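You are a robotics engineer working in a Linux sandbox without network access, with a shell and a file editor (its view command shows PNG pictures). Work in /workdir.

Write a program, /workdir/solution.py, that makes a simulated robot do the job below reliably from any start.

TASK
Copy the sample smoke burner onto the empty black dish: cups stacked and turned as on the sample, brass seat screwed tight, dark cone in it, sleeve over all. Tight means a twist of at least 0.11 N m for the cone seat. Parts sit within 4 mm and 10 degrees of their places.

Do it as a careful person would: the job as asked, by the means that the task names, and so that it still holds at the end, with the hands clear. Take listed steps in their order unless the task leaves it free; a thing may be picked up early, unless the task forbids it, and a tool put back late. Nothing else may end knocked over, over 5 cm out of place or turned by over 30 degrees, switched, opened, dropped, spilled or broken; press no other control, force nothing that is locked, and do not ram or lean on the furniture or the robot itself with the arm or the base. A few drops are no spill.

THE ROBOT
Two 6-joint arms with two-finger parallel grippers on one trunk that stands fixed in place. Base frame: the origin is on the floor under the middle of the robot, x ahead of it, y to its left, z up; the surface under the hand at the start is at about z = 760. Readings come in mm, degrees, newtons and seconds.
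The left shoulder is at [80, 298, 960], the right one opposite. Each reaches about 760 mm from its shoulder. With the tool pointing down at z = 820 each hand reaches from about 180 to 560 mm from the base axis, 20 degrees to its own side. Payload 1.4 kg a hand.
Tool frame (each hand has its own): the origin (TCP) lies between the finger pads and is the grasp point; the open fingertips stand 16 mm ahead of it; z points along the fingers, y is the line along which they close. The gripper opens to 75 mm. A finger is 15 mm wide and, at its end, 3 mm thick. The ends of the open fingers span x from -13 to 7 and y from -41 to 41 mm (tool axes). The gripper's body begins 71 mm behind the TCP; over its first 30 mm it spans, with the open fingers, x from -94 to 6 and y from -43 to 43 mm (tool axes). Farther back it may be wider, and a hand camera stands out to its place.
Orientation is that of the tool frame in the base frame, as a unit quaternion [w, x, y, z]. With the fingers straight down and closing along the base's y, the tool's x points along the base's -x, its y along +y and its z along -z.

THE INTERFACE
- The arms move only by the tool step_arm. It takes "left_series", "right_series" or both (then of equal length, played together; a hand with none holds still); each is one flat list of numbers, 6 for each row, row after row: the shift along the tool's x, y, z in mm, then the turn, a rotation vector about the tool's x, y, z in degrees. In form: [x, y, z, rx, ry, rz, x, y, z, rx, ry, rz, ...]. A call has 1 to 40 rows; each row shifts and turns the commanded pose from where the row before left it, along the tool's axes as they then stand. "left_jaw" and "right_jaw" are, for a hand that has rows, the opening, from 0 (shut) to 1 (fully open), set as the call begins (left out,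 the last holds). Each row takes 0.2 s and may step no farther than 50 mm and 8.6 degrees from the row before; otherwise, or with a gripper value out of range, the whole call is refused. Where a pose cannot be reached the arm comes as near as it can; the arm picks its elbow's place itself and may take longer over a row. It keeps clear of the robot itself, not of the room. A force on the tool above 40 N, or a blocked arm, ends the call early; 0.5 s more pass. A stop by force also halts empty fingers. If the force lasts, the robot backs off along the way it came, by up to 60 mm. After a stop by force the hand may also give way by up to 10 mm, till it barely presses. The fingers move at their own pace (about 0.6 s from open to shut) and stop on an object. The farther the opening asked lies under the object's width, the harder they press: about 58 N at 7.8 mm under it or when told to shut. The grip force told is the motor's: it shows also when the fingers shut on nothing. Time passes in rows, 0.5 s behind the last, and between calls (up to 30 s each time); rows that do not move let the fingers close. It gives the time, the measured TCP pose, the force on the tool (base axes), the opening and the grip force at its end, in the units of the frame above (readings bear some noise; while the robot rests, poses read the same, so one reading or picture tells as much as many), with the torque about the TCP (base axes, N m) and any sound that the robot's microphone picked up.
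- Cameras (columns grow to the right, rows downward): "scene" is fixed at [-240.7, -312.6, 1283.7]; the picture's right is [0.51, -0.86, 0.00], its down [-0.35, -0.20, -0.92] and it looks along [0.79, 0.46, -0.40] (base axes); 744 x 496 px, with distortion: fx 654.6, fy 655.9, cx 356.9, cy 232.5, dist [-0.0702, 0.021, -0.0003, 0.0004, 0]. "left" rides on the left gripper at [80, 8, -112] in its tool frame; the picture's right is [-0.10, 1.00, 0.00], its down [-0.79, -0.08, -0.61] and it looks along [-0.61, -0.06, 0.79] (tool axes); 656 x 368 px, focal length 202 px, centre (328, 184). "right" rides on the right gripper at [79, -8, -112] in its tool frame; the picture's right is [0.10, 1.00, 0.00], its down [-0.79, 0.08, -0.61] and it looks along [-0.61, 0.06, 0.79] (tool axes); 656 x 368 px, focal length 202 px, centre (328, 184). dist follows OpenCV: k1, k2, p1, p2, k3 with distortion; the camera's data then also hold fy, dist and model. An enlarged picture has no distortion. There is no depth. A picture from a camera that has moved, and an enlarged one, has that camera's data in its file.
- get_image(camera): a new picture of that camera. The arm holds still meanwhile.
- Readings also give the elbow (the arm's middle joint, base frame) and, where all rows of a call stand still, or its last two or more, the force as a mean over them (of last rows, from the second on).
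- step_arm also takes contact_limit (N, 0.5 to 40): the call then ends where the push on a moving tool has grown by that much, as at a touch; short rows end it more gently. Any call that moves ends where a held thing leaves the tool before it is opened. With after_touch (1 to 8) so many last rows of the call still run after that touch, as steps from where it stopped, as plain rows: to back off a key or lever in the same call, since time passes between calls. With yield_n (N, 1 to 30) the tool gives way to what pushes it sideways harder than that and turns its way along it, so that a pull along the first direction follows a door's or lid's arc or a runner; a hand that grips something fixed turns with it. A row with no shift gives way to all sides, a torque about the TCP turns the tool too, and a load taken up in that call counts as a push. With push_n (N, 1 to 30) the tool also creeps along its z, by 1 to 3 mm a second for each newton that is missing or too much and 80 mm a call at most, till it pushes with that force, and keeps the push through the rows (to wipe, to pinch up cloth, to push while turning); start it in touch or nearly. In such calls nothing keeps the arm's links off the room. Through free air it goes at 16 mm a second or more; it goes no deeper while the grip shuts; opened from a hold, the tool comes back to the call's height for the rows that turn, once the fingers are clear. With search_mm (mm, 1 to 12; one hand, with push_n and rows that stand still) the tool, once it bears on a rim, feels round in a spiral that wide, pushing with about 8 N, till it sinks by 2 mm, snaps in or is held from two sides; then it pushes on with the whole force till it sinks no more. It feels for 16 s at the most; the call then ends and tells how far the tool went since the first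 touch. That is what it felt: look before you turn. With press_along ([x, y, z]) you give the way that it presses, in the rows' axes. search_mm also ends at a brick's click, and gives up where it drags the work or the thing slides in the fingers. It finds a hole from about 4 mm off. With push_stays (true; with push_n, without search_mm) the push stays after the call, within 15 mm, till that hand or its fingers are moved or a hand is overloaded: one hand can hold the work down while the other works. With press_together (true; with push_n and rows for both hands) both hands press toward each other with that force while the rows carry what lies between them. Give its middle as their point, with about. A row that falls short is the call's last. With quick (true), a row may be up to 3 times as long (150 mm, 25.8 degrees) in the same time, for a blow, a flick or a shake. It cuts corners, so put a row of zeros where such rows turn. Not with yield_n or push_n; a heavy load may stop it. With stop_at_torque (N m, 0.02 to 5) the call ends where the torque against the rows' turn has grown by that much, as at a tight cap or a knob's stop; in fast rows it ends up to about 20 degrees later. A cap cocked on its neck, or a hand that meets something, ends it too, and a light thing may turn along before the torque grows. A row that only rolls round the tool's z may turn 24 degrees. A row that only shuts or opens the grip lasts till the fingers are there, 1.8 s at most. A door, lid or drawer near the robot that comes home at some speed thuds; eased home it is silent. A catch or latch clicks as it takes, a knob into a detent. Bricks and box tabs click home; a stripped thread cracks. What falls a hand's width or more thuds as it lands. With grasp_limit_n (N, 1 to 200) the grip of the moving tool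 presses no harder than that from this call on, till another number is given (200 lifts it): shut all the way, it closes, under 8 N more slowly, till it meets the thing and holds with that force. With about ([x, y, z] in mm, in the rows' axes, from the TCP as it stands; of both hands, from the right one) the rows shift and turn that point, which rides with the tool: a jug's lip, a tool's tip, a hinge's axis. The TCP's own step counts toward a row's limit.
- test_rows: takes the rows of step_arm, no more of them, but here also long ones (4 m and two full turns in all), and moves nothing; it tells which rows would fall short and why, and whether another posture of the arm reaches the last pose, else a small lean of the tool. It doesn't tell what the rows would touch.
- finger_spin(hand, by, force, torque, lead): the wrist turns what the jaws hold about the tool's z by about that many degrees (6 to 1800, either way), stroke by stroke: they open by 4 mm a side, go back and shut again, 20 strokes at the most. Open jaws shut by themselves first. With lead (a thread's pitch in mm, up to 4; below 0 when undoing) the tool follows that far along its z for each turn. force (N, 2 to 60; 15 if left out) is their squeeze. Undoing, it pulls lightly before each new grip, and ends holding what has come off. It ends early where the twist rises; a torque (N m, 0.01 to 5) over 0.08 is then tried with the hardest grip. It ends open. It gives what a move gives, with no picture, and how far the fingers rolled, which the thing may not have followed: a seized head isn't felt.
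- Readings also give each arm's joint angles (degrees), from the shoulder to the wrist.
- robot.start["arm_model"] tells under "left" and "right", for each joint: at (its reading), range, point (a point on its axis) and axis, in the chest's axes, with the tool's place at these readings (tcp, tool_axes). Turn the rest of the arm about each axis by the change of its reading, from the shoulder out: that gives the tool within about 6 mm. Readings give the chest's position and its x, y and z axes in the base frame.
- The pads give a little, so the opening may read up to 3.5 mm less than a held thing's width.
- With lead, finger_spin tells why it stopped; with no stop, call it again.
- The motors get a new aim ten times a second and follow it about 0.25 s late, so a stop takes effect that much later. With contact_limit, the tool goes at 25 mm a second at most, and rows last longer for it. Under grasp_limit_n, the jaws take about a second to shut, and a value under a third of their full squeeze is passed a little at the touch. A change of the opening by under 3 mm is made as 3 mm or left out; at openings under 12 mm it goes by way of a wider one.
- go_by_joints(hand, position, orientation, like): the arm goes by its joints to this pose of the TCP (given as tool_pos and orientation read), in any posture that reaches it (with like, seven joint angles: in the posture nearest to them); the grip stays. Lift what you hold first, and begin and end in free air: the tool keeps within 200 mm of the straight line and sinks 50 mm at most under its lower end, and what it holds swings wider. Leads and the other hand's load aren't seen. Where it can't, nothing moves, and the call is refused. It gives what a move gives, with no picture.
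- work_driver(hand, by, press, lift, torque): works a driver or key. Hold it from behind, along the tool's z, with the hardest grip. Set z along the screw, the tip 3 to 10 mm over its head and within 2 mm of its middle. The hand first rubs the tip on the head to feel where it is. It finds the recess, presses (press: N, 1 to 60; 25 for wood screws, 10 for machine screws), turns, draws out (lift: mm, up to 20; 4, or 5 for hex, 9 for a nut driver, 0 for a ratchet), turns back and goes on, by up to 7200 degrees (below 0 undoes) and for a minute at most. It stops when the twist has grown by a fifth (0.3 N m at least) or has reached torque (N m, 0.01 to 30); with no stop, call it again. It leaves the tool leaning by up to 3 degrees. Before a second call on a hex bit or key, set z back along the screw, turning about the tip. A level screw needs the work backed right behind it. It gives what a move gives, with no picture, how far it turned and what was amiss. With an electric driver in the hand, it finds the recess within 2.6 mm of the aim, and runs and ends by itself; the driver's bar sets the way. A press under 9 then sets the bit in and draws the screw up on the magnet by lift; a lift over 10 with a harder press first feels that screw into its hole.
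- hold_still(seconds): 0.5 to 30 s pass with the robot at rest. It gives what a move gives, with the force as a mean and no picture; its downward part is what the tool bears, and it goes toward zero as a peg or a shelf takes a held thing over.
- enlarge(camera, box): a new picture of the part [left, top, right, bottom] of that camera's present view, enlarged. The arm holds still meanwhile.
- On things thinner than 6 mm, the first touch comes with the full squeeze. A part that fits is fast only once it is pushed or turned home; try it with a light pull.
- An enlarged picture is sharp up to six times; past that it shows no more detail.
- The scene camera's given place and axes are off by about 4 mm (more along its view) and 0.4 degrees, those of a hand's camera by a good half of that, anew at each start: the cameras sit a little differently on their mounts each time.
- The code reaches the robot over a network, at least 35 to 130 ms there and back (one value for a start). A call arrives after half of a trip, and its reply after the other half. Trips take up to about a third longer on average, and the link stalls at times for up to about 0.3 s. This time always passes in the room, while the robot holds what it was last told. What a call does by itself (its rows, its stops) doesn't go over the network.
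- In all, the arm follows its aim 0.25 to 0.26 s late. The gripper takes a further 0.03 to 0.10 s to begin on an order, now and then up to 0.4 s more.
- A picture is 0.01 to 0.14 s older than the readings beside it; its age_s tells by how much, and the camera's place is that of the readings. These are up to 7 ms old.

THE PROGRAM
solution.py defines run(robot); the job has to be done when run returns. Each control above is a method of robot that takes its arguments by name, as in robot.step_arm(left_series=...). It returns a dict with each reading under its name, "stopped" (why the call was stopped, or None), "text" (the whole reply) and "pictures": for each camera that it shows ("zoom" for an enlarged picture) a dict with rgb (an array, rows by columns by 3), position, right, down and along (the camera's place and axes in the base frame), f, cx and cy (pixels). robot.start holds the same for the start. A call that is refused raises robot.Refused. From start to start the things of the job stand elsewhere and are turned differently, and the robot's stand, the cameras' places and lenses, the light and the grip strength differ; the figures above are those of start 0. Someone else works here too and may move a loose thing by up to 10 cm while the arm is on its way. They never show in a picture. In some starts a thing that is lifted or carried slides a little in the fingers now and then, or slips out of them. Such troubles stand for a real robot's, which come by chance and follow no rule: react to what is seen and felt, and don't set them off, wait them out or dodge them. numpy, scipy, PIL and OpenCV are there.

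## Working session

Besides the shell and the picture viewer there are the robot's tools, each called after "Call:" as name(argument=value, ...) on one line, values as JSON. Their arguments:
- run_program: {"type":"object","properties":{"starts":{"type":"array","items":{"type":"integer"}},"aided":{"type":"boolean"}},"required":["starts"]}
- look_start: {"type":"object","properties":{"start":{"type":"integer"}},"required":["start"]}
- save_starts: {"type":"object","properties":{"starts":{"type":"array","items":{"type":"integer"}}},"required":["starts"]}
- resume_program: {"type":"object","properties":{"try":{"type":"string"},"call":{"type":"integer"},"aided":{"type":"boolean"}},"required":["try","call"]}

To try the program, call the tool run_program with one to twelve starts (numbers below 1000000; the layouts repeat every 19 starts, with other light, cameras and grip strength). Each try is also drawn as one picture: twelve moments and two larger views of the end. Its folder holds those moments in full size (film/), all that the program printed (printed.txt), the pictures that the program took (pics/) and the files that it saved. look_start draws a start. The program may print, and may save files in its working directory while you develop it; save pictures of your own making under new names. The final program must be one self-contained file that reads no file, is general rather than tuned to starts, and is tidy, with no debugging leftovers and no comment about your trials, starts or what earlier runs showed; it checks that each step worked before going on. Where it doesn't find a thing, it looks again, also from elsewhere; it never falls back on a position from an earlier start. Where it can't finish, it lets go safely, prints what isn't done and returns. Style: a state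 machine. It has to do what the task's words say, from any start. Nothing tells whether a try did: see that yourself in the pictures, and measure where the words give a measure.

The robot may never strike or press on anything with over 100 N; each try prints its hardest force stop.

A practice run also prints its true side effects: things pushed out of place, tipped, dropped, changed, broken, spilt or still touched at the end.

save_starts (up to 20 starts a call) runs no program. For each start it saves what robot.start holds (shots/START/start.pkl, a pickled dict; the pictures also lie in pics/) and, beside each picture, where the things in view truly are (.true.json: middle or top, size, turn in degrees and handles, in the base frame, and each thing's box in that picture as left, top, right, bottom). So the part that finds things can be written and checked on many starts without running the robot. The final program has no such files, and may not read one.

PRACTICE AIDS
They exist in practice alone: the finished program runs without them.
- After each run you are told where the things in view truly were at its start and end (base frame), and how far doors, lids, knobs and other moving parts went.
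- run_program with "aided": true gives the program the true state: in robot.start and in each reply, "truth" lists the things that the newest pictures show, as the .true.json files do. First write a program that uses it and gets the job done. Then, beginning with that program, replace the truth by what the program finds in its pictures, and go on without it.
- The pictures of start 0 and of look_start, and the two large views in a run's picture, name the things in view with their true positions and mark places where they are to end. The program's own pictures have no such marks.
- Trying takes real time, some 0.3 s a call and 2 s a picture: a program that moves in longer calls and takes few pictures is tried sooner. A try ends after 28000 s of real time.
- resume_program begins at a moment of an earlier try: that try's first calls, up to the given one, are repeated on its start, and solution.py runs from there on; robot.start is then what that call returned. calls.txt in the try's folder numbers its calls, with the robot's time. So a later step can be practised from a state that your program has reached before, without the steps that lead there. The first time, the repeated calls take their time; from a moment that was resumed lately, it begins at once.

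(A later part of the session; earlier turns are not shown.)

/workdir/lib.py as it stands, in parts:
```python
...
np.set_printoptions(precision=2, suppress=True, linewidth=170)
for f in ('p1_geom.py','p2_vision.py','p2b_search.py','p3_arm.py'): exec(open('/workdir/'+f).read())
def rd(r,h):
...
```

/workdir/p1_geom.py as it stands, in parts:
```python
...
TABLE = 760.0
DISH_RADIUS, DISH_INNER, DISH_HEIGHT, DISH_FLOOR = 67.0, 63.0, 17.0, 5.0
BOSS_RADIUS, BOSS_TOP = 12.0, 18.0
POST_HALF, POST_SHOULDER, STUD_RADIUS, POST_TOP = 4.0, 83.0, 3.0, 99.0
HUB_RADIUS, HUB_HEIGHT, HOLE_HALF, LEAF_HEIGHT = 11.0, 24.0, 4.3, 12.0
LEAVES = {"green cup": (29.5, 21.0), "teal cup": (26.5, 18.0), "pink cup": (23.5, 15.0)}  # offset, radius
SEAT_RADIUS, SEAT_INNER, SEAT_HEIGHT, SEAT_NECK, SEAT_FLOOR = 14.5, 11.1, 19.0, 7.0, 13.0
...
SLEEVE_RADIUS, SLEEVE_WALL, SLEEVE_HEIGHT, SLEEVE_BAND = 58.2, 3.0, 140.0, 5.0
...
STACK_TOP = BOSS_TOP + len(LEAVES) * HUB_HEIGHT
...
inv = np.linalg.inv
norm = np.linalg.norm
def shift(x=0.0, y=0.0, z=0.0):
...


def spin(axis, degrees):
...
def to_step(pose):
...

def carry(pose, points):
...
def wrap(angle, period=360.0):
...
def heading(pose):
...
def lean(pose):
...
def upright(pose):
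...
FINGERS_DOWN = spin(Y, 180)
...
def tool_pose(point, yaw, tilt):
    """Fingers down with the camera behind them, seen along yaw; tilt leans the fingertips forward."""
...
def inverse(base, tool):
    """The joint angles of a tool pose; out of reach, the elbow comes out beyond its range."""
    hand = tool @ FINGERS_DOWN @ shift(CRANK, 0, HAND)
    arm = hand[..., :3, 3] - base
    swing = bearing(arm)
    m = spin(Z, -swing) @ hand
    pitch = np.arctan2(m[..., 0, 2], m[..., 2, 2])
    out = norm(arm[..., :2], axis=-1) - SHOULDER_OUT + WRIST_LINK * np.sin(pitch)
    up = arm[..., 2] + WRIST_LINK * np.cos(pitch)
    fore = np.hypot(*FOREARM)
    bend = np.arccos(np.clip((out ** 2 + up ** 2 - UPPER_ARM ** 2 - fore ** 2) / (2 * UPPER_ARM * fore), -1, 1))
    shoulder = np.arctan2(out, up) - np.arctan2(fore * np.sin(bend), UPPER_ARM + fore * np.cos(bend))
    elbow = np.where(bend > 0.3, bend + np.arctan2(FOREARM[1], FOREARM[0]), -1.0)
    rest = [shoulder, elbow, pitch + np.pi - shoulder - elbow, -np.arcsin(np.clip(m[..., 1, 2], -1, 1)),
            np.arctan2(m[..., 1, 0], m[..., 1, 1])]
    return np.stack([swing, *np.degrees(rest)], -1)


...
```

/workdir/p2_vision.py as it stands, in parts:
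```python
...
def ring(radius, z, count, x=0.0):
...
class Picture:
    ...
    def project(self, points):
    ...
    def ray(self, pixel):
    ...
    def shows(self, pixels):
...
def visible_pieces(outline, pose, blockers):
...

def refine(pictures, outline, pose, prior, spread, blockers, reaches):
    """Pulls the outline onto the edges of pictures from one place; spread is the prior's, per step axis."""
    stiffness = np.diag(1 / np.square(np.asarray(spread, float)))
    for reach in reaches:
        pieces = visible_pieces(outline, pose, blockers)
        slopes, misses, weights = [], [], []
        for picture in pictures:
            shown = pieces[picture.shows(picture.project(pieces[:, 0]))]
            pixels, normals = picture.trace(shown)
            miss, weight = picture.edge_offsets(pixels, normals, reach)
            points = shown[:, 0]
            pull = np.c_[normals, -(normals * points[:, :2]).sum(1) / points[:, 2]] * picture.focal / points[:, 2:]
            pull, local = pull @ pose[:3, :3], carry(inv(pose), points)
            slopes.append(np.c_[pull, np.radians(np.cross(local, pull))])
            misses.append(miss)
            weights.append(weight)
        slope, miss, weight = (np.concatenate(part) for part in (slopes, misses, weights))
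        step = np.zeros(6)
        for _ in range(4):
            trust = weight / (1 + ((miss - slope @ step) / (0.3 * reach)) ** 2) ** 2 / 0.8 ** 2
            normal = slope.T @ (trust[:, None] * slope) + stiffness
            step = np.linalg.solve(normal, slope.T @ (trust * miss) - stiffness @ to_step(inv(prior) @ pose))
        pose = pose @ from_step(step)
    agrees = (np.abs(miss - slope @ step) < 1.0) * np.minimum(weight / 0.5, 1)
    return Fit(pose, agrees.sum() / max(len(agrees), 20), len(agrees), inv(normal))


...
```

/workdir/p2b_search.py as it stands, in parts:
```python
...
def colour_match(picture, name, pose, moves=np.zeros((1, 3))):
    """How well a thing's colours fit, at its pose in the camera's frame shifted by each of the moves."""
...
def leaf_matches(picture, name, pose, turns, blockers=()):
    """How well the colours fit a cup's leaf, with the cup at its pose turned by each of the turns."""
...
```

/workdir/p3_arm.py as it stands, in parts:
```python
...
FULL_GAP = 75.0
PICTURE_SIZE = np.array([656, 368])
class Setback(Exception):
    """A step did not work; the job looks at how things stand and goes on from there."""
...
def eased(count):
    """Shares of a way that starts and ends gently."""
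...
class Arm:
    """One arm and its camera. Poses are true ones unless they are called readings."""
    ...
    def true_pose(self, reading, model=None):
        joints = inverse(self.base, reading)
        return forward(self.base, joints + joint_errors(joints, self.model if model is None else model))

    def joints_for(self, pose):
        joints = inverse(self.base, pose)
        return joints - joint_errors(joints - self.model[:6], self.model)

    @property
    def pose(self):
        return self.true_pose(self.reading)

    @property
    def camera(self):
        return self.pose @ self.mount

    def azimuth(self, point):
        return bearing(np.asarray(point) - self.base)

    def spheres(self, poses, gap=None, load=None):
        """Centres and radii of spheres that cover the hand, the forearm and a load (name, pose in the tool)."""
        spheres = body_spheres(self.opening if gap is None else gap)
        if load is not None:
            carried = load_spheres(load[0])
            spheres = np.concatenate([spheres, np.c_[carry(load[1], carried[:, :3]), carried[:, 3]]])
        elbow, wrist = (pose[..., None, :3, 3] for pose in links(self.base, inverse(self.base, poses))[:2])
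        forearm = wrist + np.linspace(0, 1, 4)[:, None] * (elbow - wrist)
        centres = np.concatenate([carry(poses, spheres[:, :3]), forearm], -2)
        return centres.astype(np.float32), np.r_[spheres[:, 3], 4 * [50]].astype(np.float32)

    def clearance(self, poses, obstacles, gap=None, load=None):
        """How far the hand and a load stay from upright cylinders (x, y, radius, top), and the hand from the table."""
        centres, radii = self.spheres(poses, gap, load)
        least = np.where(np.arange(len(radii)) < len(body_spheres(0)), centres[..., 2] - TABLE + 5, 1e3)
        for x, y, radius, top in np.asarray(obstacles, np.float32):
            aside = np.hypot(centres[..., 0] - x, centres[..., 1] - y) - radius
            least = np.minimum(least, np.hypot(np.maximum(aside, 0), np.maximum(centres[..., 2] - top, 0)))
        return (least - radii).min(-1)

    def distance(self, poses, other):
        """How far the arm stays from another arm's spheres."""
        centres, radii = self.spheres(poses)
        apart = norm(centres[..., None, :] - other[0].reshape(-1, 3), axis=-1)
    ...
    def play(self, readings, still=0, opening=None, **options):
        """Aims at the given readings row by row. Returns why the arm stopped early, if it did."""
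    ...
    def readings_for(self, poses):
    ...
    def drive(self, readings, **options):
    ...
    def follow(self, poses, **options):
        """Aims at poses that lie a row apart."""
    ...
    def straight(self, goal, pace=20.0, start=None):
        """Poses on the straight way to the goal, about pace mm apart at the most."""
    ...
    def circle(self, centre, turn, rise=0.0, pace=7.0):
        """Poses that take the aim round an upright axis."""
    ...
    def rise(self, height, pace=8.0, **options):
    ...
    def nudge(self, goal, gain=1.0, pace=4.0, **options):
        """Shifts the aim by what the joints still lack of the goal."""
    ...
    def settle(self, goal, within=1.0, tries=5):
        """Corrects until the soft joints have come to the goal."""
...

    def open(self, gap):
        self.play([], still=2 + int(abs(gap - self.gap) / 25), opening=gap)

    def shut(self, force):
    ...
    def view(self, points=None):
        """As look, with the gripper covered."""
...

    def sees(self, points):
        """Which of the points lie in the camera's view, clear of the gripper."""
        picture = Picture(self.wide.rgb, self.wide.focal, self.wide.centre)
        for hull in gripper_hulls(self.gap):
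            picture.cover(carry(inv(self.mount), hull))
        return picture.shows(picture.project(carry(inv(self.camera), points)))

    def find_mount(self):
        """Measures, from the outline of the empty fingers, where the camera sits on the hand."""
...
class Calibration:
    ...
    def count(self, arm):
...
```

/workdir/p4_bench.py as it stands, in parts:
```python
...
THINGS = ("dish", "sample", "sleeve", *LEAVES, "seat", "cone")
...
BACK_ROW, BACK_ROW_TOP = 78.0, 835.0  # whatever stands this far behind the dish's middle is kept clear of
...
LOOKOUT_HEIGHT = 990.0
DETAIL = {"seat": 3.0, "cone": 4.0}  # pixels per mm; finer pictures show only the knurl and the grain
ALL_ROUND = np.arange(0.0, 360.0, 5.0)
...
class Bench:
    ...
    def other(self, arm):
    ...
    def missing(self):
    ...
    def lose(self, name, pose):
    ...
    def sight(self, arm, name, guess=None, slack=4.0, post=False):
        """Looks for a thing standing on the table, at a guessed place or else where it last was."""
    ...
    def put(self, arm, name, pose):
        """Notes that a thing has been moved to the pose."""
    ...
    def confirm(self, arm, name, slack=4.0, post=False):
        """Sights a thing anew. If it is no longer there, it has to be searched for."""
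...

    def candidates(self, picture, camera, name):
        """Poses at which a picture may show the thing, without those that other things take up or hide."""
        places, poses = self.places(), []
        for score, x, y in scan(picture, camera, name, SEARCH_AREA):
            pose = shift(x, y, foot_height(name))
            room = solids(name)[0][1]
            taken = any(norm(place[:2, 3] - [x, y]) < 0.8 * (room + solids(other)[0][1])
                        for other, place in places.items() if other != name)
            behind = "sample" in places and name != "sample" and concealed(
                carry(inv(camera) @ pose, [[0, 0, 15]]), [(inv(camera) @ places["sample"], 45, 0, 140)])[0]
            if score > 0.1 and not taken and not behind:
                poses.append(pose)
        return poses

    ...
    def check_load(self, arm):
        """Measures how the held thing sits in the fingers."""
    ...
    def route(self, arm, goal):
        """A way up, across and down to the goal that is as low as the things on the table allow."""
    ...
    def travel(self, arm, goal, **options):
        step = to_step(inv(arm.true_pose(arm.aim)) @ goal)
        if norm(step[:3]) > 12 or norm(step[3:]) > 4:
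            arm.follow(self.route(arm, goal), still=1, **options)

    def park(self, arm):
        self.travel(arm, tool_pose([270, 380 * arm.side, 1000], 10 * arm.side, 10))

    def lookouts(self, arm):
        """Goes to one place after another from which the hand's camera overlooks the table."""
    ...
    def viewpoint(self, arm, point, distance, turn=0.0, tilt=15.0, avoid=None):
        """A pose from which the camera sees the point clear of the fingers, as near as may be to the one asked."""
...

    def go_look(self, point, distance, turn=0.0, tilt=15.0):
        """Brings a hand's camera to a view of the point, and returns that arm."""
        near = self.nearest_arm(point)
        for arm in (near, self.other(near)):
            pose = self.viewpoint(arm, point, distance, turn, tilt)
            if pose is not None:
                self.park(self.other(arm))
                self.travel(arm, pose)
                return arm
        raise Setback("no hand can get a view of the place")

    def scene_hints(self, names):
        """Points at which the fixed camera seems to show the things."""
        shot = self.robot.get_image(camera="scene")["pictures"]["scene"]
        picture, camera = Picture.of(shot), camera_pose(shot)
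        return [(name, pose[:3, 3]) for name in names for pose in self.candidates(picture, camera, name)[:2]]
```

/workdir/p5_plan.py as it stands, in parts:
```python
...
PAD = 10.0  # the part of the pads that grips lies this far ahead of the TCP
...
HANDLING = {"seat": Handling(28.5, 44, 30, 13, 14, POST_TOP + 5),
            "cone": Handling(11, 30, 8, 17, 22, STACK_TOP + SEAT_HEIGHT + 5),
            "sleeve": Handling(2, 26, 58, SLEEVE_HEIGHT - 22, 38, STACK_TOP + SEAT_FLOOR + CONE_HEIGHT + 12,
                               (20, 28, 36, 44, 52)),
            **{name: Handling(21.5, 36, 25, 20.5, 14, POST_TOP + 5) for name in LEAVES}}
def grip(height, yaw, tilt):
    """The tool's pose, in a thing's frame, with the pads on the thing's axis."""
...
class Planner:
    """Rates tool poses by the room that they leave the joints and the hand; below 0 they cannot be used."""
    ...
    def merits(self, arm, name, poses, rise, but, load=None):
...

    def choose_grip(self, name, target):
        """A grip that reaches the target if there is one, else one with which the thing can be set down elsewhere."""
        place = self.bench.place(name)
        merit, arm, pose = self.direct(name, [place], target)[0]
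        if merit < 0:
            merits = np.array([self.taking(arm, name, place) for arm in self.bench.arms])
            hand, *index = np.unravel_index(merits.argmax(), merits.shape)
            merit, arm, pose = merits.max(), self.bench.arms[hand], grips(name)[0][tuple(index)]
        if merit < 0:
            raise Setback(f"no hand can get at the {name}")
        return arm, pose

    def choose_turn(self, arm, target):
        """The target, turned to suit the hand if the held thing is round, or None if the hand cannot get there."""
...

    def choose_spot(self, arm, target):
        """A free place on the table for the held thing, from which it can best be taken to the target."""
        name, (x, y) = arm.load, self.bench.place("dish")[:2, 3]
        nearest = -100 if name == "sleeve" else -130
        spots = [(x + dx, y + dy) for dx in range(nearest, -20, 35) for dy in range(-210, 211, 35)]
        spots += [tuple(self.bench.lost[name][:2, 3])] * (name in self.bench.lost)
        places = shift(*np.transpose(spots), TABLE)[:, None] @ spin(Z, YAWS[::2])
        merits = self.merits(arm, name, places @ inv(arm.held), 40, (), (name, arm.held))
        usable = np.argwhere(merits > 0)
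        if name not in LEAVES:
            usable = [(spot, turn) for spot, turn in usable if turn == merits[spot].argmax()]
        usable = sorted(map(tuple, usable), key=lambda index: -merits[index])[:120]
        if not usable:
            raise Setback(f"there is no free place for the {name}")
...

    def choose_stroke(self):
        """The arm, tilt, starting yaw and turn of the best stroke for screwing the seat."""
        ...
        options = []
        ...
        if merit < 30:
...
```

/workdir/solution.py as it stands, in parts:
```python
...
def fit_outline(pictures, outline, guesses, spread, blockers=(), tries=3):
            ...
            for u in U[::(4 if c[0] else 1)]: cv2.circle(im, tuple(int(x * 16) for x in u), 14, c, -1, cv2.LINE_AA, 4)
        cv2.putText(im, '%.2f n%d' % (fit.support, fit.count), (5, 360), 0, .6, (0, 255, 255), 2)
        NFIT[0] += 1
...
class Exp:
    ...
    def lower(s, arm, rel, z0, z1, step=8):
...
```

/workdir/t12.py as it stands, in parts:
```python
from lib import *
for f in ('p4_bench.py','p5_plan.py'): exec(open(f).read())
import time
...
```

```bash
cd /workdir && cat > p6_job.py <<'E'
# ---------------------------------------------------------------------------------------------------
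# The job: a state machine in which each state returns the next one
# ---------------------------------------------------------------------------------------------------

MOST_SETBACKS = 16
PITCH = 1.3             # of the seat's thread
FREE_TURN = 1550.0      # so far the seat surely turns before it meets the cups
MOST_TURN = 4500.0
TIGHT = 0.15            # N m beyond the joints' friction; the job asks for 0.11
PRESS = 12.0            # N on the seat, so that the dish does not turn along
SLEEVE_ROOM = 1.2


class Job:
    def __init__(self, robot):
        self.robot = robot
        self.bench = Bench(robot)
        self.planner = Planner(self.bench)
        self.design = None  # the sample's cups from the bottom up, each with the heading of its leaf
        self.stroke = None
        self.turned, self.idle_twists, self.press, self.tight = 0.0, [], PRESS, False
        self.setbacks, self.done = 0, False

    def run(self):
        state = self.begin
        while state is not None:
            try:
                state = state()
            except (Setback, self.robot.Refused) as setback:
                print(f"{state.__name__}: {setback}")
                self.setbacks += 1
                state = self.recover if self.setbacks <= MOST_SETBACKS else self.give_up

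    # What comes next

    @property
    def holder(self):
        return next((arm for arm in self.bench.arms if arm.load), None)

    def parts_left(self):
        cups = [name for name, _ in self.design] if self.design else list(LEAVES)
        return [name for name in (*cups, "seat", "cone", "sleeve") if name not in self.bench.built]

    def target(self, name):
        """Where the part belongs, in the dish's frame."""
        if name not in LEAVES:
            return shift(z={"seat": STACK_TOP, "cone": STACK_TOP + SEAT_FLOOR, "sleeve": DISH_FLOOR}[name])
        names, headings = zip(*self.design)
        level, lowest = names.index(name), self.bench.built.get(names[0])
        turn = headings[0] - heading(self.bench.place("dish")) if lowest is None else heading(lowest)
        return shift(z=BOSS_TOP + level * HUB_HEIGHT) @ spin(Z, 90 * round(turn / 90) + headings[level] - headings[0])

    def take_stock(self):
        if self.bench.missing():
            return self.search
        if self.design is None:
            return self.read_sample
        if self.holder:
            return self.deliver
        if "seat" in self.bench.built and not self.tight:
            return self.screw
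        return self.fetch if self.parts_left() else self.finish

    # Finding the things

    def begin(self):
        for arm in self.bench.arms:
            x, y, z = arm.pose[:3, 3]
            if z < LOOKOUT_HEIGHT - 10:
                arm.rise(LOOKOUT_HEIGHT - 40 - z, 20)
                arm.follow(arm.straight(tool_pose([min(x, 300), y, LOOKOUT_HEIGHT], 0, 10)))
            arm.open(FULL_GAP)
        return self.survey

    def survey(self):
        """Finds the things, and from the sight of them learns the errors of the arms' joints."""
        bench = self.bench
        for arm in bench.arms:
            for _ in bench.lookouts(arm):
                if arm.mount is arm.told_mount:
                    arm.find_mount()
                known = [name for name in THINGS if name in bench.standing and name not in DETAIL]
                if bench.calibration.count(arm) == 0:
                    bench.search(arm, ["dish"])
                    known = known[1:]
                if bench.calibration.count(arm):
                    for name in known:
                        bench.sight(arm, name, slack=8.0)
                    bench.search(arm, bench.missing())
        return self.take_stock

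    def search(self):
        """Looks for what is missing: where it last was, then all over the table, then where the fixed camera hints."""
        bench = self.bench
        for name in [name for name in bench.missing() if name in bench.lost]:
            for turn in (0, 40, -40):
                if name in bench.missing():
                    point = np.r_[bench.lost[name][:2, 3], TABLE]
                    bench.search(bench.go_look(point, 330, turn, 5), [name])
        for arm in bench.arms:
            for _ in bench.lookouts(arm) if bench.missing() else ():
                for tile in arm.tiles():
                    if bench.missing():
                        bench.search(arm, bench.missing(), tile)
                if not bench.missing():
                    break
        if bench.missing():
            for arm in bench.arms:
                bench.park(arm)
            for name, point in bench.scene_hints(bench.missing()):
                if name in bench.missing():
                    bench.search(bench.go_look(point, 330), [name])
        if bench.missing():
            self.setbacks += 4
            raise Setback("cannot find the " + ", the ".join(bench.missing()))
        return self.take_stock

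    def read_sample(self):
        """Reads the order of the sample's cups from their hubs, and then where their leaves point."""
        bench, names = self.bench, list(LEAVES)
        if not bench.back_row:
            x, y = bench.place("dish")[:2, 3]
            bench.back_row = [(x + BACK_ROW + 1000, y - 40, 1000, BACK_ROW_TOP)]
        levels = shift(z=BOSS_TOP + HUB_HEIGHT * np.arange(len(names)))
        hubs, leaves = np.zeros((len(levels), len(names))), np.zeros((len(levels), len(names), len(ALL_ROUND)))
        for views, (turn, tilt) in enumerate([(-40, 20), (30, 20), (0, 30), (-70, 10), (65, 10), (0, 5)], 1):
            arm = bench.go_look(bench.place("sample")[:3, 3] + [0, 0, 70], 290, turn, tilt)
            bench.confirm(arm, "sample", 6.0)
            sample = shift(*bench.place("sample")[:3, 3])
            picture = arm.view(carry(sample, np.concatenate([ring(50, z, 12)[:, 0] for z in (BOSS_TOP, STACK_TOP)])))
            seen = inv(arm.camera) @ sample
            column = [(seen, HUB_RADIUS + 1, 0, STACK_TOP), (seen, SEAT_RADIUS + 1, STACK_TOP, SLEEVE_HEIGHT)]
            for (level, pose), (index, name) in itertools.product(enumerate(seen @ levels), enumerate(names)):
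                hubs[level, index] += colour_match(picture, name, pose)[0]
                leaves[level, index] += leaf_matches(picture, name, pose, ALL_ROUND, column)
            orders = sorted((hubs[range(len(levels)), order].sum() / views, order)
                            for order in itertools.permutations(range(len(names))))
            order = orders[-1][1]
            headings, leads = np.transpose([peak_direction(ALL_ROUND, leaves[level, index] / views)
                                            for level, index in enumerate(order)])
            square = np.degrees(np.angle(np.exp(4j * np.radians(headings)).sum())) / 4
            if views > 1 and orders[-1][0] - orders[-2][0] > 0.2 and leads.min() > 0.12 \
                    and np.abs(wrap(headings - square, 90)).max() < 20:
                self.design = [(names[index], square + 90 * round((leaf - square) / 90))
                               for index, leaf in zip(order, headings)]
                bench.put(arm, "sample", sample @ spin(Z, square))
                return self.take_stock
        self.setbacks += 4
        raise Setback("cannot make out the sample's cups")

    # Taking a part and bringing it over

    def fetch(self):
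        bench, name = self.bench, self.parts_left()[0]
        handling, planned = HANDLING[name], bench.place(name)
        arm, hold = self.planner.choose_grip(name, self.target(name))
        if name == "sleeve":
            self.post_watch(arm, planned @ hold)
        else:
            bench.park(bench.other(arm))
        bench.travel(arm, shift(z=handling.hover + 30) @ planned @ hold, opening=handling.opening + 6)
        bench.confirm(arm, name)
        moved = to_step(inv(planned) @ bench.place(name))
        if norm(moved[:2]) > 10 or abs(moved[5]) > 15:
            return self.fetch
        arm.reach(shift(z=handling.hover) @ bench.place(name) @ hold, 1.5, 10, opening=handling.opening)
        bench.confirm(arm, name, 3.0)
        place = bench.place(name)
        arm.reach(place @ hold, 0.9, 5)
        arm.shut(handling.force)
        if abs(arm.gap - handling.width) > 3.5:
            self.back_off(arm, handling.opening)
            raise Setback(f"the fingers missed the {name}")
        bench.lose(name, place)
        arm.take(name, place)
        arm.rise(25)
        self.mind_load(arm)
        return self.deliver

    def mind_load(self, arm):
        if not self.bench.check_load(arm):
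            if arm.gap < HANDLING[arm.load].width - 4 or arm.load == "sleeve":
                raise Setback(f"the {arm.load} is no longer in the fingers")

    def deliver(self):
        name = self.holder.load
        if self.planner.choose_turn(self.holder, self.target(name)) is None:
            return self.set_aside
        return {"seat": self.start_seat, "cone": self.set_cone, "sleeve": self.lower_sleeve}.get(name, self.stack_cup)

    def set_aside(self):
        """Sets the held part down where, and turned so that, a new grip can bring it to its place."""
        bench, arm = self.bench, self.holder
        name = arm.load
        spot = self.planner.choose_spot(arm, self.target(name))
        bench.park(bench.other(arm))
        bench.travel(arm, shift(z=20) @ spot @ inv(arm.held))
        self.mind_load(arm)
        arm.reach(shift(z=6) @ spot @ inv(arm.held), 1.5, 5)
        arm.nudge(shift(z=-2) @ spot @ inv(arm.held), pace=2, still=2)
        bench.put(arm, name, shift(*arm.load_pose[:2, 3], TABLE) @ spin(Z, heading(arm.load_pose)))
        self.back_off(arm, HANDLING[name].opening, HANDLING[name].hover + 30)
        return self.take_stock

    def back_off(self, arm, opening, height=30.0):
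        arm.open(opening)
        arm.load = None
        arm.rise(height)

    def hover(self, arm, target, locate):
        """Brings the held part over its target, judging both in the same camera. Returns the turned target."""
        bench, target = self.bench, self.planner.choose_turn(arm, target)
        above = shift(z=HANDLING[arm.load].entry - target[2, 3]) @ target
        bench.park(bench.other(arm))
        planned = bench.place("dish")
        bench.travel(arm, shift(z=12) @ planned @ above @ inv(arm.held))
        self.mind_load(arm)
        locate()
        if norm((bench.place("dish") - planned)[:2, 3]) > 12:
            raise Setback("the dish has been moved")
        for _ in range(4):
            arm.reach(bench.place("dish") @ above @ inv(arm.held), 0.6, 4)
            self.mind_load(arm)
            locate()
            miss = to_step(inv(bench.place("dish") @ above) @ arm.load_pose)
            if norm(miss[:2]) < 0.8 and norm(miss[3:5]) < 1.0 and abs(miss[5]) < 1.5:
                break
        return target

    def sink(self, arm, target, heights, lag=4.0):
        """Lowers the held part along the post's axis, height by height. Tells whether it followed."""
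        dish = self.bench.place("dish")
        for height in heights:
            arm.nudge(dish @ shift(z=height - target[2, 3]) @ target @ inv(arm.held), pace=3, still=1)
            if (inv(dish) @ arm.load_pose)[2, 3] > height + lag:
                return False
        return True

    def lift_off(self, arm):
        """Draws the held part straight up until it is clear of the post."""
        arm.rise(TABLE + HANDLING[arm.load].entry + 8 - (arm.true_pose(arm.aim) @ arm.held)[2, 3], 5)

    # The cups

    def stack_cup(self):
        bench, arm = self.bench, self.holder
        name = arm.load
        target = self.hover(arm, self.target(name), lambda: bench.confirm(arm, "dish", post=True))
        final = target[2, 3]
        heights = [POST_TOP - 7, POST_SHOULDER - 6, *np.arange(POST_SHOULDER - 24, final + 4, -18), final + 1, final - 1]
        if not self.sink(arm, target, heights):
            self.lift_off(arm)
            raise Setback(f"the {name} does not slide down the post")
        bench.built[name] = target
        self.back_off(arm, HANDLING[name].opening - 4, POST_TOP - final - 2)
        return self.check_cup

    def check_cup(self):
        bench = self.bench
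        name = [name for name in bench.built if name in LEAVES][-1]
        arm = bench.closest_arm(bench.place(name)[:3, 3])
        bench.confirm(arm, "dish")
        found = bench.inspect(arm, name)
        if found is None or norm(found[:3, 3]) > 4:
            print("the cup is not seen in its place")
        return self.take_stock

    # The seat

    def start_seat(self):
        """Sets the seat on the stud, gives it a first stroke, and tries with a light pull whether the thread has taken."""
        bench, arm = self.bench, self.holder
        target = self.hover(arm, self.target("seat"), lambda: bench.confirm(arm, "dish", post=True))
        self.sink(arm, target, [POST_TOP + 1, POST_TOP - 3])
        arm.rise(-5, 3)
        turn = self.planner.room_to_turn(arm)
        arm.follow(arm.circle(arm.load_aim, -turn, -PITCH * turn / 360, 6), still=1)
        before = self.seat_height(arm)
        pull = arm.pose[2, 3] - arm.true_pose(arm.aim)[2, 3] + 10
        arm.rise(pull, 4, still=2)
        if max(before, self.seat_height(arm) - 3) > min(before, POST_TOP + 2):
            self.lift_off(arm)
            raise Setback("the seat's thread has not taken")
        arm.rise(-10, 4, still=1)
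        bench.built["seat"] = shift(z=before)
        self.turned, self.stroke, self.tight = turn, None, False
        arm.open(HANDLING["seat"].opening)
        arm.load = None
        return self.screw

    def seat_height(self, arm):
        self.mind_load(arm)
        fit, _ = self.bench.measure(arm, "dish", self.bench.place("dish"), [4, 4, 4, 2, 2, 0.1])
        return (inv(self.bench.place("dish") if fit is None else arm.camera @ fit.pose) @ arm.load_pose)[2, 3]

    def grasp_seat(self, arm, yaw, tilt, force):
        """Takes hold of the seat on the post; if the open fingers are still around it, they swing round it."""
        bench, handling = self.bench, HANDLING["seat"]

        def hold(yaws=yaw, tilts=tilt):
            return shift(*bench.place("seat")[:3, 3]) @ grip(handling.height, yaws, tilts)

        bench.park(bench.other(arm))
        if norm((arm.pose @ shift(z=PAD) - hold() @ shift(z=PAD))[:3, 3]) < 12:
            forward_yaw = arm.azimuth(hold()[:3, 3])
            now = heading(arm.pose @ FINGERS_DOWN)
            turn = wrap(yaw - forward_yaw) - wrap(now - forward_yaw)
            lean_now = 180 - lean(arm.pose)
            shares = eased(int((abs(turn) + abs(tilt - lean_now)) / 5.2) + 2)
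            arm.follow(hold(now + turn * shares, lean_now + (tilt - lean_now) * shares), still=1)
        else:
            bench.travel(arm, shift(z=35) @ hold(), opening=handling.opening)
            bench.locate_seat(arm)
            arm.reach(hold(), 2.0, 6)
        bench.locate_seat(arm)
        arm.settle(hold(), 1.0, 3)
        arm.shut(force)
        if abs(arm.gap - handling.width) > 3:
            self.back_off(arm, handling.opening)
            raise Setback("the fingers missed the seat")
        arm.held = arm.centred(bench.place("seat"))

    def screw(self):
        """One stroke. Near the end of the thread the hand presses the dish down and feels for the twist to rise."""
        bench = self.bench
        self.stroke = self.stroke or self.planner.choose_stroke()
        arm, tilt, yaw, turn = self.stroke
        if self.turned > MOST_TURN:
            self.setbacks = MOST_SETBACKS
            raise Setback("the seat does not get tight")
        near_end = self.turned > FREE_TURN or bench.built["seat"][2, 3] < STACK_TOP + 1.5
        self.grasp_seat(arm, yaw, tilt, 58 if near_end else 20)
        start, depth = heading(arm.pose @ FINGERS_DOWN), arm.give(self.press) if near_end else 2.0
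        arm.rise(-depth)
        if near_end:
            stop = arm.play(arm.readings_for(arm.circle(arm.load_aim, -turn, 0, 5)), still=2, stop_at_torque=0.12)
        else:
            stop = arm.play(arm.readings_for(arm.circle(arm.load_aim, -turn)), still=2)
        turned = wrap(start - heading(arm.pose @ FINGERS_DOWN))
        self.turned += turned
        bench.built["seat"] = shift(z=max(STACK_TOP, bench.built["seat"][2, 3] - PITCH * turned / 360))
        if stop and near_end:
            return self.tighten
        if not stop:
            self.idle_twists.append(arm.twist)
            if near_end:
                arm.rise(depth, 12, still=1)
        arm.open(HANDLING["seat"].opening)
        return self.screw

    def tighten(self):
        """Twists on by small steps until the twist, less the joints' friction, stays above what is asked."""
        arm = self.stroke[0]
        depth, idle, twists = arm.give(self.press), np.median(self.idle_twists or [0.08]), []
        arm.rise(-depth, still=2)
        for _ in range(9):
            arm.follow(arm.circle(arm.load_aim, -2), still=3)
            twists.append(arm.twist - idle)
            if len(twists) > 2 and min(twists[-2:]) > TIGHT:
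                self.tight = True
                break
        slack = wrap(heading(arm.pose @ FINGERS_DOWN) - heading(arm.true_pose(arm.aim) @ FINGERS_DOWN))
        arm.follow(arm.circle(arm.load_aim, slack), still=1)
        arm.rise(depth, 12, still=1)
        arm.open(HANDLING["seat"].opening)
        print(f"twist on the seat: {max(twists):.2f} N m")
        if not self.tight:
            self.press += 2 * (max(twists) > TIGHT / 2)
            return self.screw
        arm.rise(30)
        return self.check_stack

    def check_stack(self):
        bench, arm = self.bench, self.stroke[0]
        bench.confirm(arm, "dish")
        bench.locate_seat(arm)
        if bench.built["seat"][2, 3] > STACK_TOP + 2.5:
            print("the seat is not down")
        bench.built["seat"] = self.target("seat")
        return self.take_stock

    # The cone

    def set_cone(self):
        bench, arm = self.bench, self.holder
        target = self.hover(arm, self.target("cone"), lambda: bench.locate_seat(arm))
        final = target[2, 3]
        if not self.sink(arm, target, [final + 3, final - 1], 3.5):
            self.lift_off(arm)
            raise Setback("the cone does not go into the seat")
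        bench.built["cone"] = target
        self.back_off(arm, HANDLING["cone"].opening, 30)
        bench.locate_seat(arm)
        found = bench.inspect(arm, "cone")
        if found is None or norm(found[:2, 3]) > 3.5 or lean(found) > 7:
            print("the cone is not seen in its place")
        return self.take_stock

    # The sleeve

    def post_watch(self, arm, start):
        """Brings the other hand's camera to where it sees both the dish and the sleeve over it."""
        bench, watcher = self.bench, self.bench.other(arm)
        dish = bench.place("dish")
        hold = inv(bench.place("sleeve")) @ start if arm.load is None else inv(arm.held)
        over = shift(*dish[:3, 3]) @ spin(Z, arm.azimuth(dish[:3, 3]) - heading(hold @ FINGERS_DOWN) + np.array([-30, 0, 30]))
        way = np.concatenate([shift(z=z) @ over @ hold for z in (0, 80, 160)] + [[start, shift(z=150) @ start]])
        pose = bench.viewpoint(watcher, dish[:3, 3] + [0, 0, 110], 340, 0, 20, arm.spheres(way, load=("sleeve", inv(hold))))
        if pose is None:
            raise Setback("the free hand cannot get a view of the dish")
        if arm.load is None:
            bench.park(arm)
        bench.travel(watcher, pose, opening=FULL_GAP)
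        bench.confirm(watcher, "dish", 6.0)

    def watch_sleeve(self, arm, slack):
        """Measures, with the other hand's camera, how the sleeve hangs in the fingers."""
        watcher = self.bench.other(arm)
        for doubt in (1, 3):
            fit, _ = self.bench.measure(watcher, "sleeve", arm.load_pose, np.array([slack, slack, slack, 2, 2, 0.1]) * doubt)
            if fit is not None:
                arm.held = inv(arm.pose) @ watcher.camera @ fit.pose
                return
        raise Setback("the sleeve is not seen in the fingers")

    def lower_sleeve(self):
        bench, arm = self.bench, self.holder
        watcher, entry = bench.other(arm), HANDLING["sleeve"].entry
        target = self.planner.choose_turn(arm, self.target("sleeve"))

        def goal(height):
            return bench.place("dish") @ shift(z=height - DISH_FLOOR) @ target @ inv(arm.held)

        bench.travel(arm, goal(entry + 12))
        bench.confirm(watcher, "dish")
        for height, room in ((entry + 6, 4), (STACK_TOP, 3), (58, 2), (36, SLEEVE_ROOM), (20, SLEEVE_ROOM), (10, SLEEVE_ROOM)):
            for _ in range(4):
                arm.reach(goal(height), room, 8)
                self.watch_sleeve(arm, 4)
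                miss = to_step(inv(goal(height) @ arm.held) @ arm.load_pose)
                if miss[2] > 6 or (norm(miss[:2]) < room and norm(miss[3:5]) < room):
                    break
            if miss[2] > 6:
                self.lift_off(arm)
                raise Setback("the sleeve does not go down")
        arm.nudge(goal(DISH_FLOOR - 3), pace=2, still=2)
        bench.built["sleeve"] = target
        self.back_off(arm, HANDLING["sleeve"].opening - 6, 50)
        bench.confirm(watcher, "dish")
        found = bench.inspect(watcher, "sleeve")
        if found is None or norm(found[:3, 3]) > 3:
            print("the sleeve is not seen in its place")
        return self.take_stock

    # Endings

    def recover(self):
        """After a setback: finds out what the hands still hold, and gets them clear."""
        bench = self.bench
        self.stroke = None
        for arm in bench.arms:
            arm.play([], still=2)
            if arm.load and (arm.gap < HANDLING[arm.load].width - 4 or not bench.check_load(arm)):
                bench.lose(arm.load, arm.load_pose)
                arm.load = None
        return self.take_stock

    def finish(self):
        for arm in self.bench.arms:
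            self.bench.park(arm)
        print("the burner is built")

    def give_up(self):
        print("not done: " + ", ".join(self.parts_left()))


def run(robot):
    Job(robot).run()
E
python3 - <<'E'
s=open('p3_arm.py').read()
s=s.replace('''    def azimuth(self, point):''','''    @property
    def load_pose(self):
        return self.pose @ self.held

    @property
    def load_aim(self):
        return (self.true_pose(self.aim) @ self.held)[:3, 3]

    @property
    def twist(self):
        """The torque with which the held thing resists being turned clockwise about the upright."""
        return self.torque[2] + np.cross((self.pose - self.load_pose)[:3, 3] / 1000, self.force)[2]

    def give(self, force):
        """About how far the aim has to lie below the tool for the soft joints to press down with the force."""
        return force * 2.5 * (norm(self.pose[:2, 3] - self.base[:2]) / 475) ** 2

    def centred(self, pose):
        """A thing's pose in the tool once the fingers have shut on its middle."""
        held = inv(self.pose) @ pose
        held[1, 3] -= (held @ shift(z=15))[1, 3]
        return held

    def take(self, name, pose):
        self.load, self.held = name, inv(self.pose) @ pose if name == "sleeve" else self.centred(pose)

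    def azimuth(self, point):''')
s=s.replace('''    def open(self, gap):''','''    def reach(self, goal, within, pace, **options):
        self.nudge(goal, pace=pace, **options)
        self.settle(goal, within)

    def open(self, gap):''')
s=s.replace('''    def sees(self, points):''','''    def tiles(self):
        """Points that mark out overlapping parts of the camera's view."""
        for column, row in itertools.product((0, 0.3, 0.6), (0, 0.32)):
            pixels = (np.array([[0, 0], [0.4, 0.4]]) + [column, row]) * PICTURE_SIZE
            yield carry(self.camera, [300 * self.wide.ray(pixel) for pixel in pixels])

    def sees(self, points):''')
open('p3_arm.py','w').write(s)

s=open('p4_bench.py').read()
s=s.replace('''    def candidates(self''','''    def locate_seat(self, arm):
        """Takes the place of the dish, and the seat's height, from the sight of the seat on the post."""
        spread = [4, 4, 1.5, 0.8, 0.8, 0.1]
        fit, _ = self.measure(arm, "seat", self.place("seat"), spread)
        if fit is None:
            self.confirm(arm, "dish", 8.0)
            fit, _ = self.measure(arm, "seat", self.place("seat"), spread)
        if fit is None:
            raise Setback("the seat is not seen on the post")
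        found, dish = arm.camera @ fit.pose, self.place("dish")
        dish[:2, 3] = found[:2, 3]
        self.put(arm, "dish", dish)
        self.built["seat"] = shift(z=found[2, 3] - dish[2, 3])

    def inspect(self, arm, name):
        """How far a part on the dish is off its place (as a pose), or None if it is not seen."""
        fit, _ = self.measure(arm, name, self.place(name), [3, 3, 3, 3, 3, 3])
        return None if fit is None else inv(self.place(name)) @ arm.camera @ fit.pose

    def candidates(self''')
s=s.replace('''    def go_look(self''','''    def closest_arm(self, point):
        return min(self.arms, key=lambda arm: norm(arm.pose[:3, 3] - point))

    def go_look(self''')
s=s.replace('''            arm.follow(self.route(arm, goal), still=1, **options)
''','''            arm.follow(self.route(arm, goal), still=1, **options)
        elif options:
            arm.drive([], still=3, **options)
''')
s=s.replace('''        return [(name, pose[:3, 3]) for name''','''        return [(name, pose[:3, 3]) for name''')
open('p4_bench.py','w').write(s)

s=open('p5_plan.py').read()
s=s.replace('''    def choose_stroke(self):''','''    def room_to_turn(self, arm):
        """How far the hand can turn the held seat clockwise from where it is."""
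        turns = np.arange(0.0, 151.0, 10.0)
        seat = upright(arm.load_pose)
        usable = self.merits(arm, "seat", seat @ spin(Z, -turns) @ inv(seat) @ arm.pose, 10, ("dish", *self.bench.built)) > 0
        return max(40.0, turns[np.cumprod(usable).sum() - 1] * usable[0])

    def choose_stroke(self):''')
open('p5_plan.py','w').write(s)
E
cat > devhook.py <<'E'


# ---- dev hooks
import pickle, time, os, traceback
np.set_printoptions(precision=1, suppress=True, linewidth=200, floatmode='fixed')
class Rec:
    def __init__(s, robot):
        s.r = robot; s.start = robot.start; s.Refused = robot.Refused; s.log = [('start', {}, s.strip(robot.start))]; s.clock = 0
    def strip(s, r):
        d = dict(r); d['pictures'] = {c: {k: v for k, v in p.items() if k != 'rgb'} for c, p in r.get('pictures', {}).items()}
        return d
    def __getattr__(s, n):
        def f(**k):
            r = getattr(s.r, n)(**k); s.log.append((n, k, s.strip(r))); s.clock = r.get('clock', s.clock)
            snd = [l for l in r['text'].split('\n') if 'sound' in l.lower() or 'heard' in l.lower() or 'out of reach' in l]
            if snd or r['stopped']: say('!!', snd, r['stopped'])
            return r
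        return f
REC = [None]; LOG = []; NFIT = [0]; FITS = []
def say(*a): LOG.append('#%d ' % (len(REC[0].log) - 1) + ' '.join(str(x) for x in a))
_print = print
def print(*a): say('>>', *a); _print('#%d' % (len(REC[0].log) - 1), *a)
_fit_outline = fit_outline; LAST = [None]
def fit_outline(pictures, outline, guesses, spread, blockers=(), tries=3):
    fit = _fit_outline(pictures, outline, guesses, spread, blockers, tries); LAST[0] = (fit, pictures)
    p = pictures[-1]; k = 656 / p.rgb.shape[1]; im = cv2.resize(p.rgb[:, :, ::-1], None, fx=k, fy=k)
    for T, c in ((guesses[0], (255, 128, 0)), (fit.pose, (0, 0, 255))):
        U = p.project(visible_pieces(outline, T, blockers)[:, 0]); U = U[p.shows(U)] if len(U) else U
        for u in U[::(4 if c[0] else 1)]: cv2.circle(im, tuple(int(((x + .5) * k - .5) * 16) for x in u), 14, c, -1, cv2.LINE_AA, 4)
    cv2.putText(im, '%.2f n%d' % (fit.support, fit.count), (5, 360), 0, .6, (0, 255, 255), 2)
    cv2.imwrite('fit_%03d.jpg' % (len(REC[0].log) - 1), im, [1, 80])
    return fit
def hook(cls, name, after):
    f = getattr(cls, name)
    def g(self, *a, **k):
        out = f(self, *a, **k); after(self, out, *a, **k); return out
    g.__name__ = name; setattr(cls, name, g)
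_measure = Bench.measure
def measure(self, arm, name, guess, spread, *a, **k):
    LAST[0] = None; out = _measure(self, arm, name, guess, spread, *a, **k)
    if LAST[0] is None: return out
    fit, pics = LAST[0]; P = arm.camera @ fit.pose; col = colour_match(pics[0], name, fit.pose)[0]
    say(arm.hand[0], name, 'OK' if out[0] else 'NO', 'sup %.2f n%d col %.2f' % (fit.support, fit.count, col), 'd', to_step(inv(guess) @ P)[[0, 1, 2, 5]], 'at', P[:3, 3], 'h %.0f lean %.1f' % (heading(P), lean(P)), 'held' if arm.load == name else '')
    FITS.append((len(REC[0].log) - 1, arm.hand, name, bool(out[0]), fit.support, col, arm.camera, fit.pose, arm.load))
    return out
Bench.measure = measure
SCANS = []
def _cand(self, out, picture, camera, name):
    SCANS.append((len(REC[0].log) - 1, name, camera)); say('cand', name, [tuple(int(v) for v in p[:2, 3]) for p in out[:4]])
hook(Bench, 'candidates', _cand)
hook(Arm, 'shut', lambda s, out, f: say(s.hand[0], 'shut', s.gap))
hook(Arm, 'settle', lambda s, out, g, *a: say(s.hand[0], 'settled', s.miss(g), 'F', s.force))
hook(Planner, 'choose_grip', lambda s, out, n, t: say('grip', n, out[0].hand, 'tilt %.0f' % (180 - lean(out[1]))))
hook(Planner, 'choose_stroke', lambda s, out: say('stroke', out[0].hand, out[1:]))
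hook(Planner, 'choose_spot', lambda s, out, *a: say('spot', out[:3, 3], heading(out)))
_nudge = Arm.nudge
hook(Job, 'sink', lambda s, out, arm, t, h, *a: say('sink', out, to_step(inv(s.bench.place('dish') @ t) @ arm.load_pose), 'F', arm.force))
_peak = peak_direction
def peak_direction(t, m):
    out = _peak(t, m); say('   leaf %.0f lead %.2f' % out); return out
def run(robot):
    r = REC[0] = Rec(robot); job = Job(r); t0 = time.time()
    for n in 'begin survey search read_sample fetch set_aside stack_cup check_cup start_seat screw tighten check_stack set_cone lower_sleeve recover finish give_up'.split():
        if not hasattr(job, n): continue
        def wrapped(n=n, f=getattr(job, n)):
            say('==', n, 't %.0f' % r.clock, *(['turned %.0f' % job.turned, 'idle', np.array(job.idle_twists[-1:]) * 100] if n in ('screw', 'tighten') else [])); return f()
        wrapped.__name__ = n; setattr(job, n, wrapped)
    try: job.run()
    except Exception: print(traceback.format_exc()[-700:])
    finally:
        say('design', job.design, 'models', [a.model for a in job.bench.arms], 'real %.0f s' % (time.time() - t0))
        pickle.dump(r.log, open('log.pkl', 'wb')); pickle.dump((FITS, SCANS), open('fits.pkl', 'wb')); open('trace.txt', 'w').write('\n'.join(LOG) + '\n')
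E
cat > build.sh <<'E'
#!/bin/bash
cd /workdir; cat p1_geom.py p2_vision.py p2b_search.py p3_arm.py p4_bench.py p5_plan.py p6_job.py > solution.py
[ "$1" = dev ] && cat devhook.py >> solution.py
python3 -c "import ast;ast.parse(open('/workdir/solution.py').read())" && wc -l solution.py
E
chmod +x build.sh; ./build.sh dev; python3 -c "import solution"; python3 -m pyflakes solution.py 2>&1 | head
```

```text
1837 solution.py
python3.13: No module named pyflakes
```

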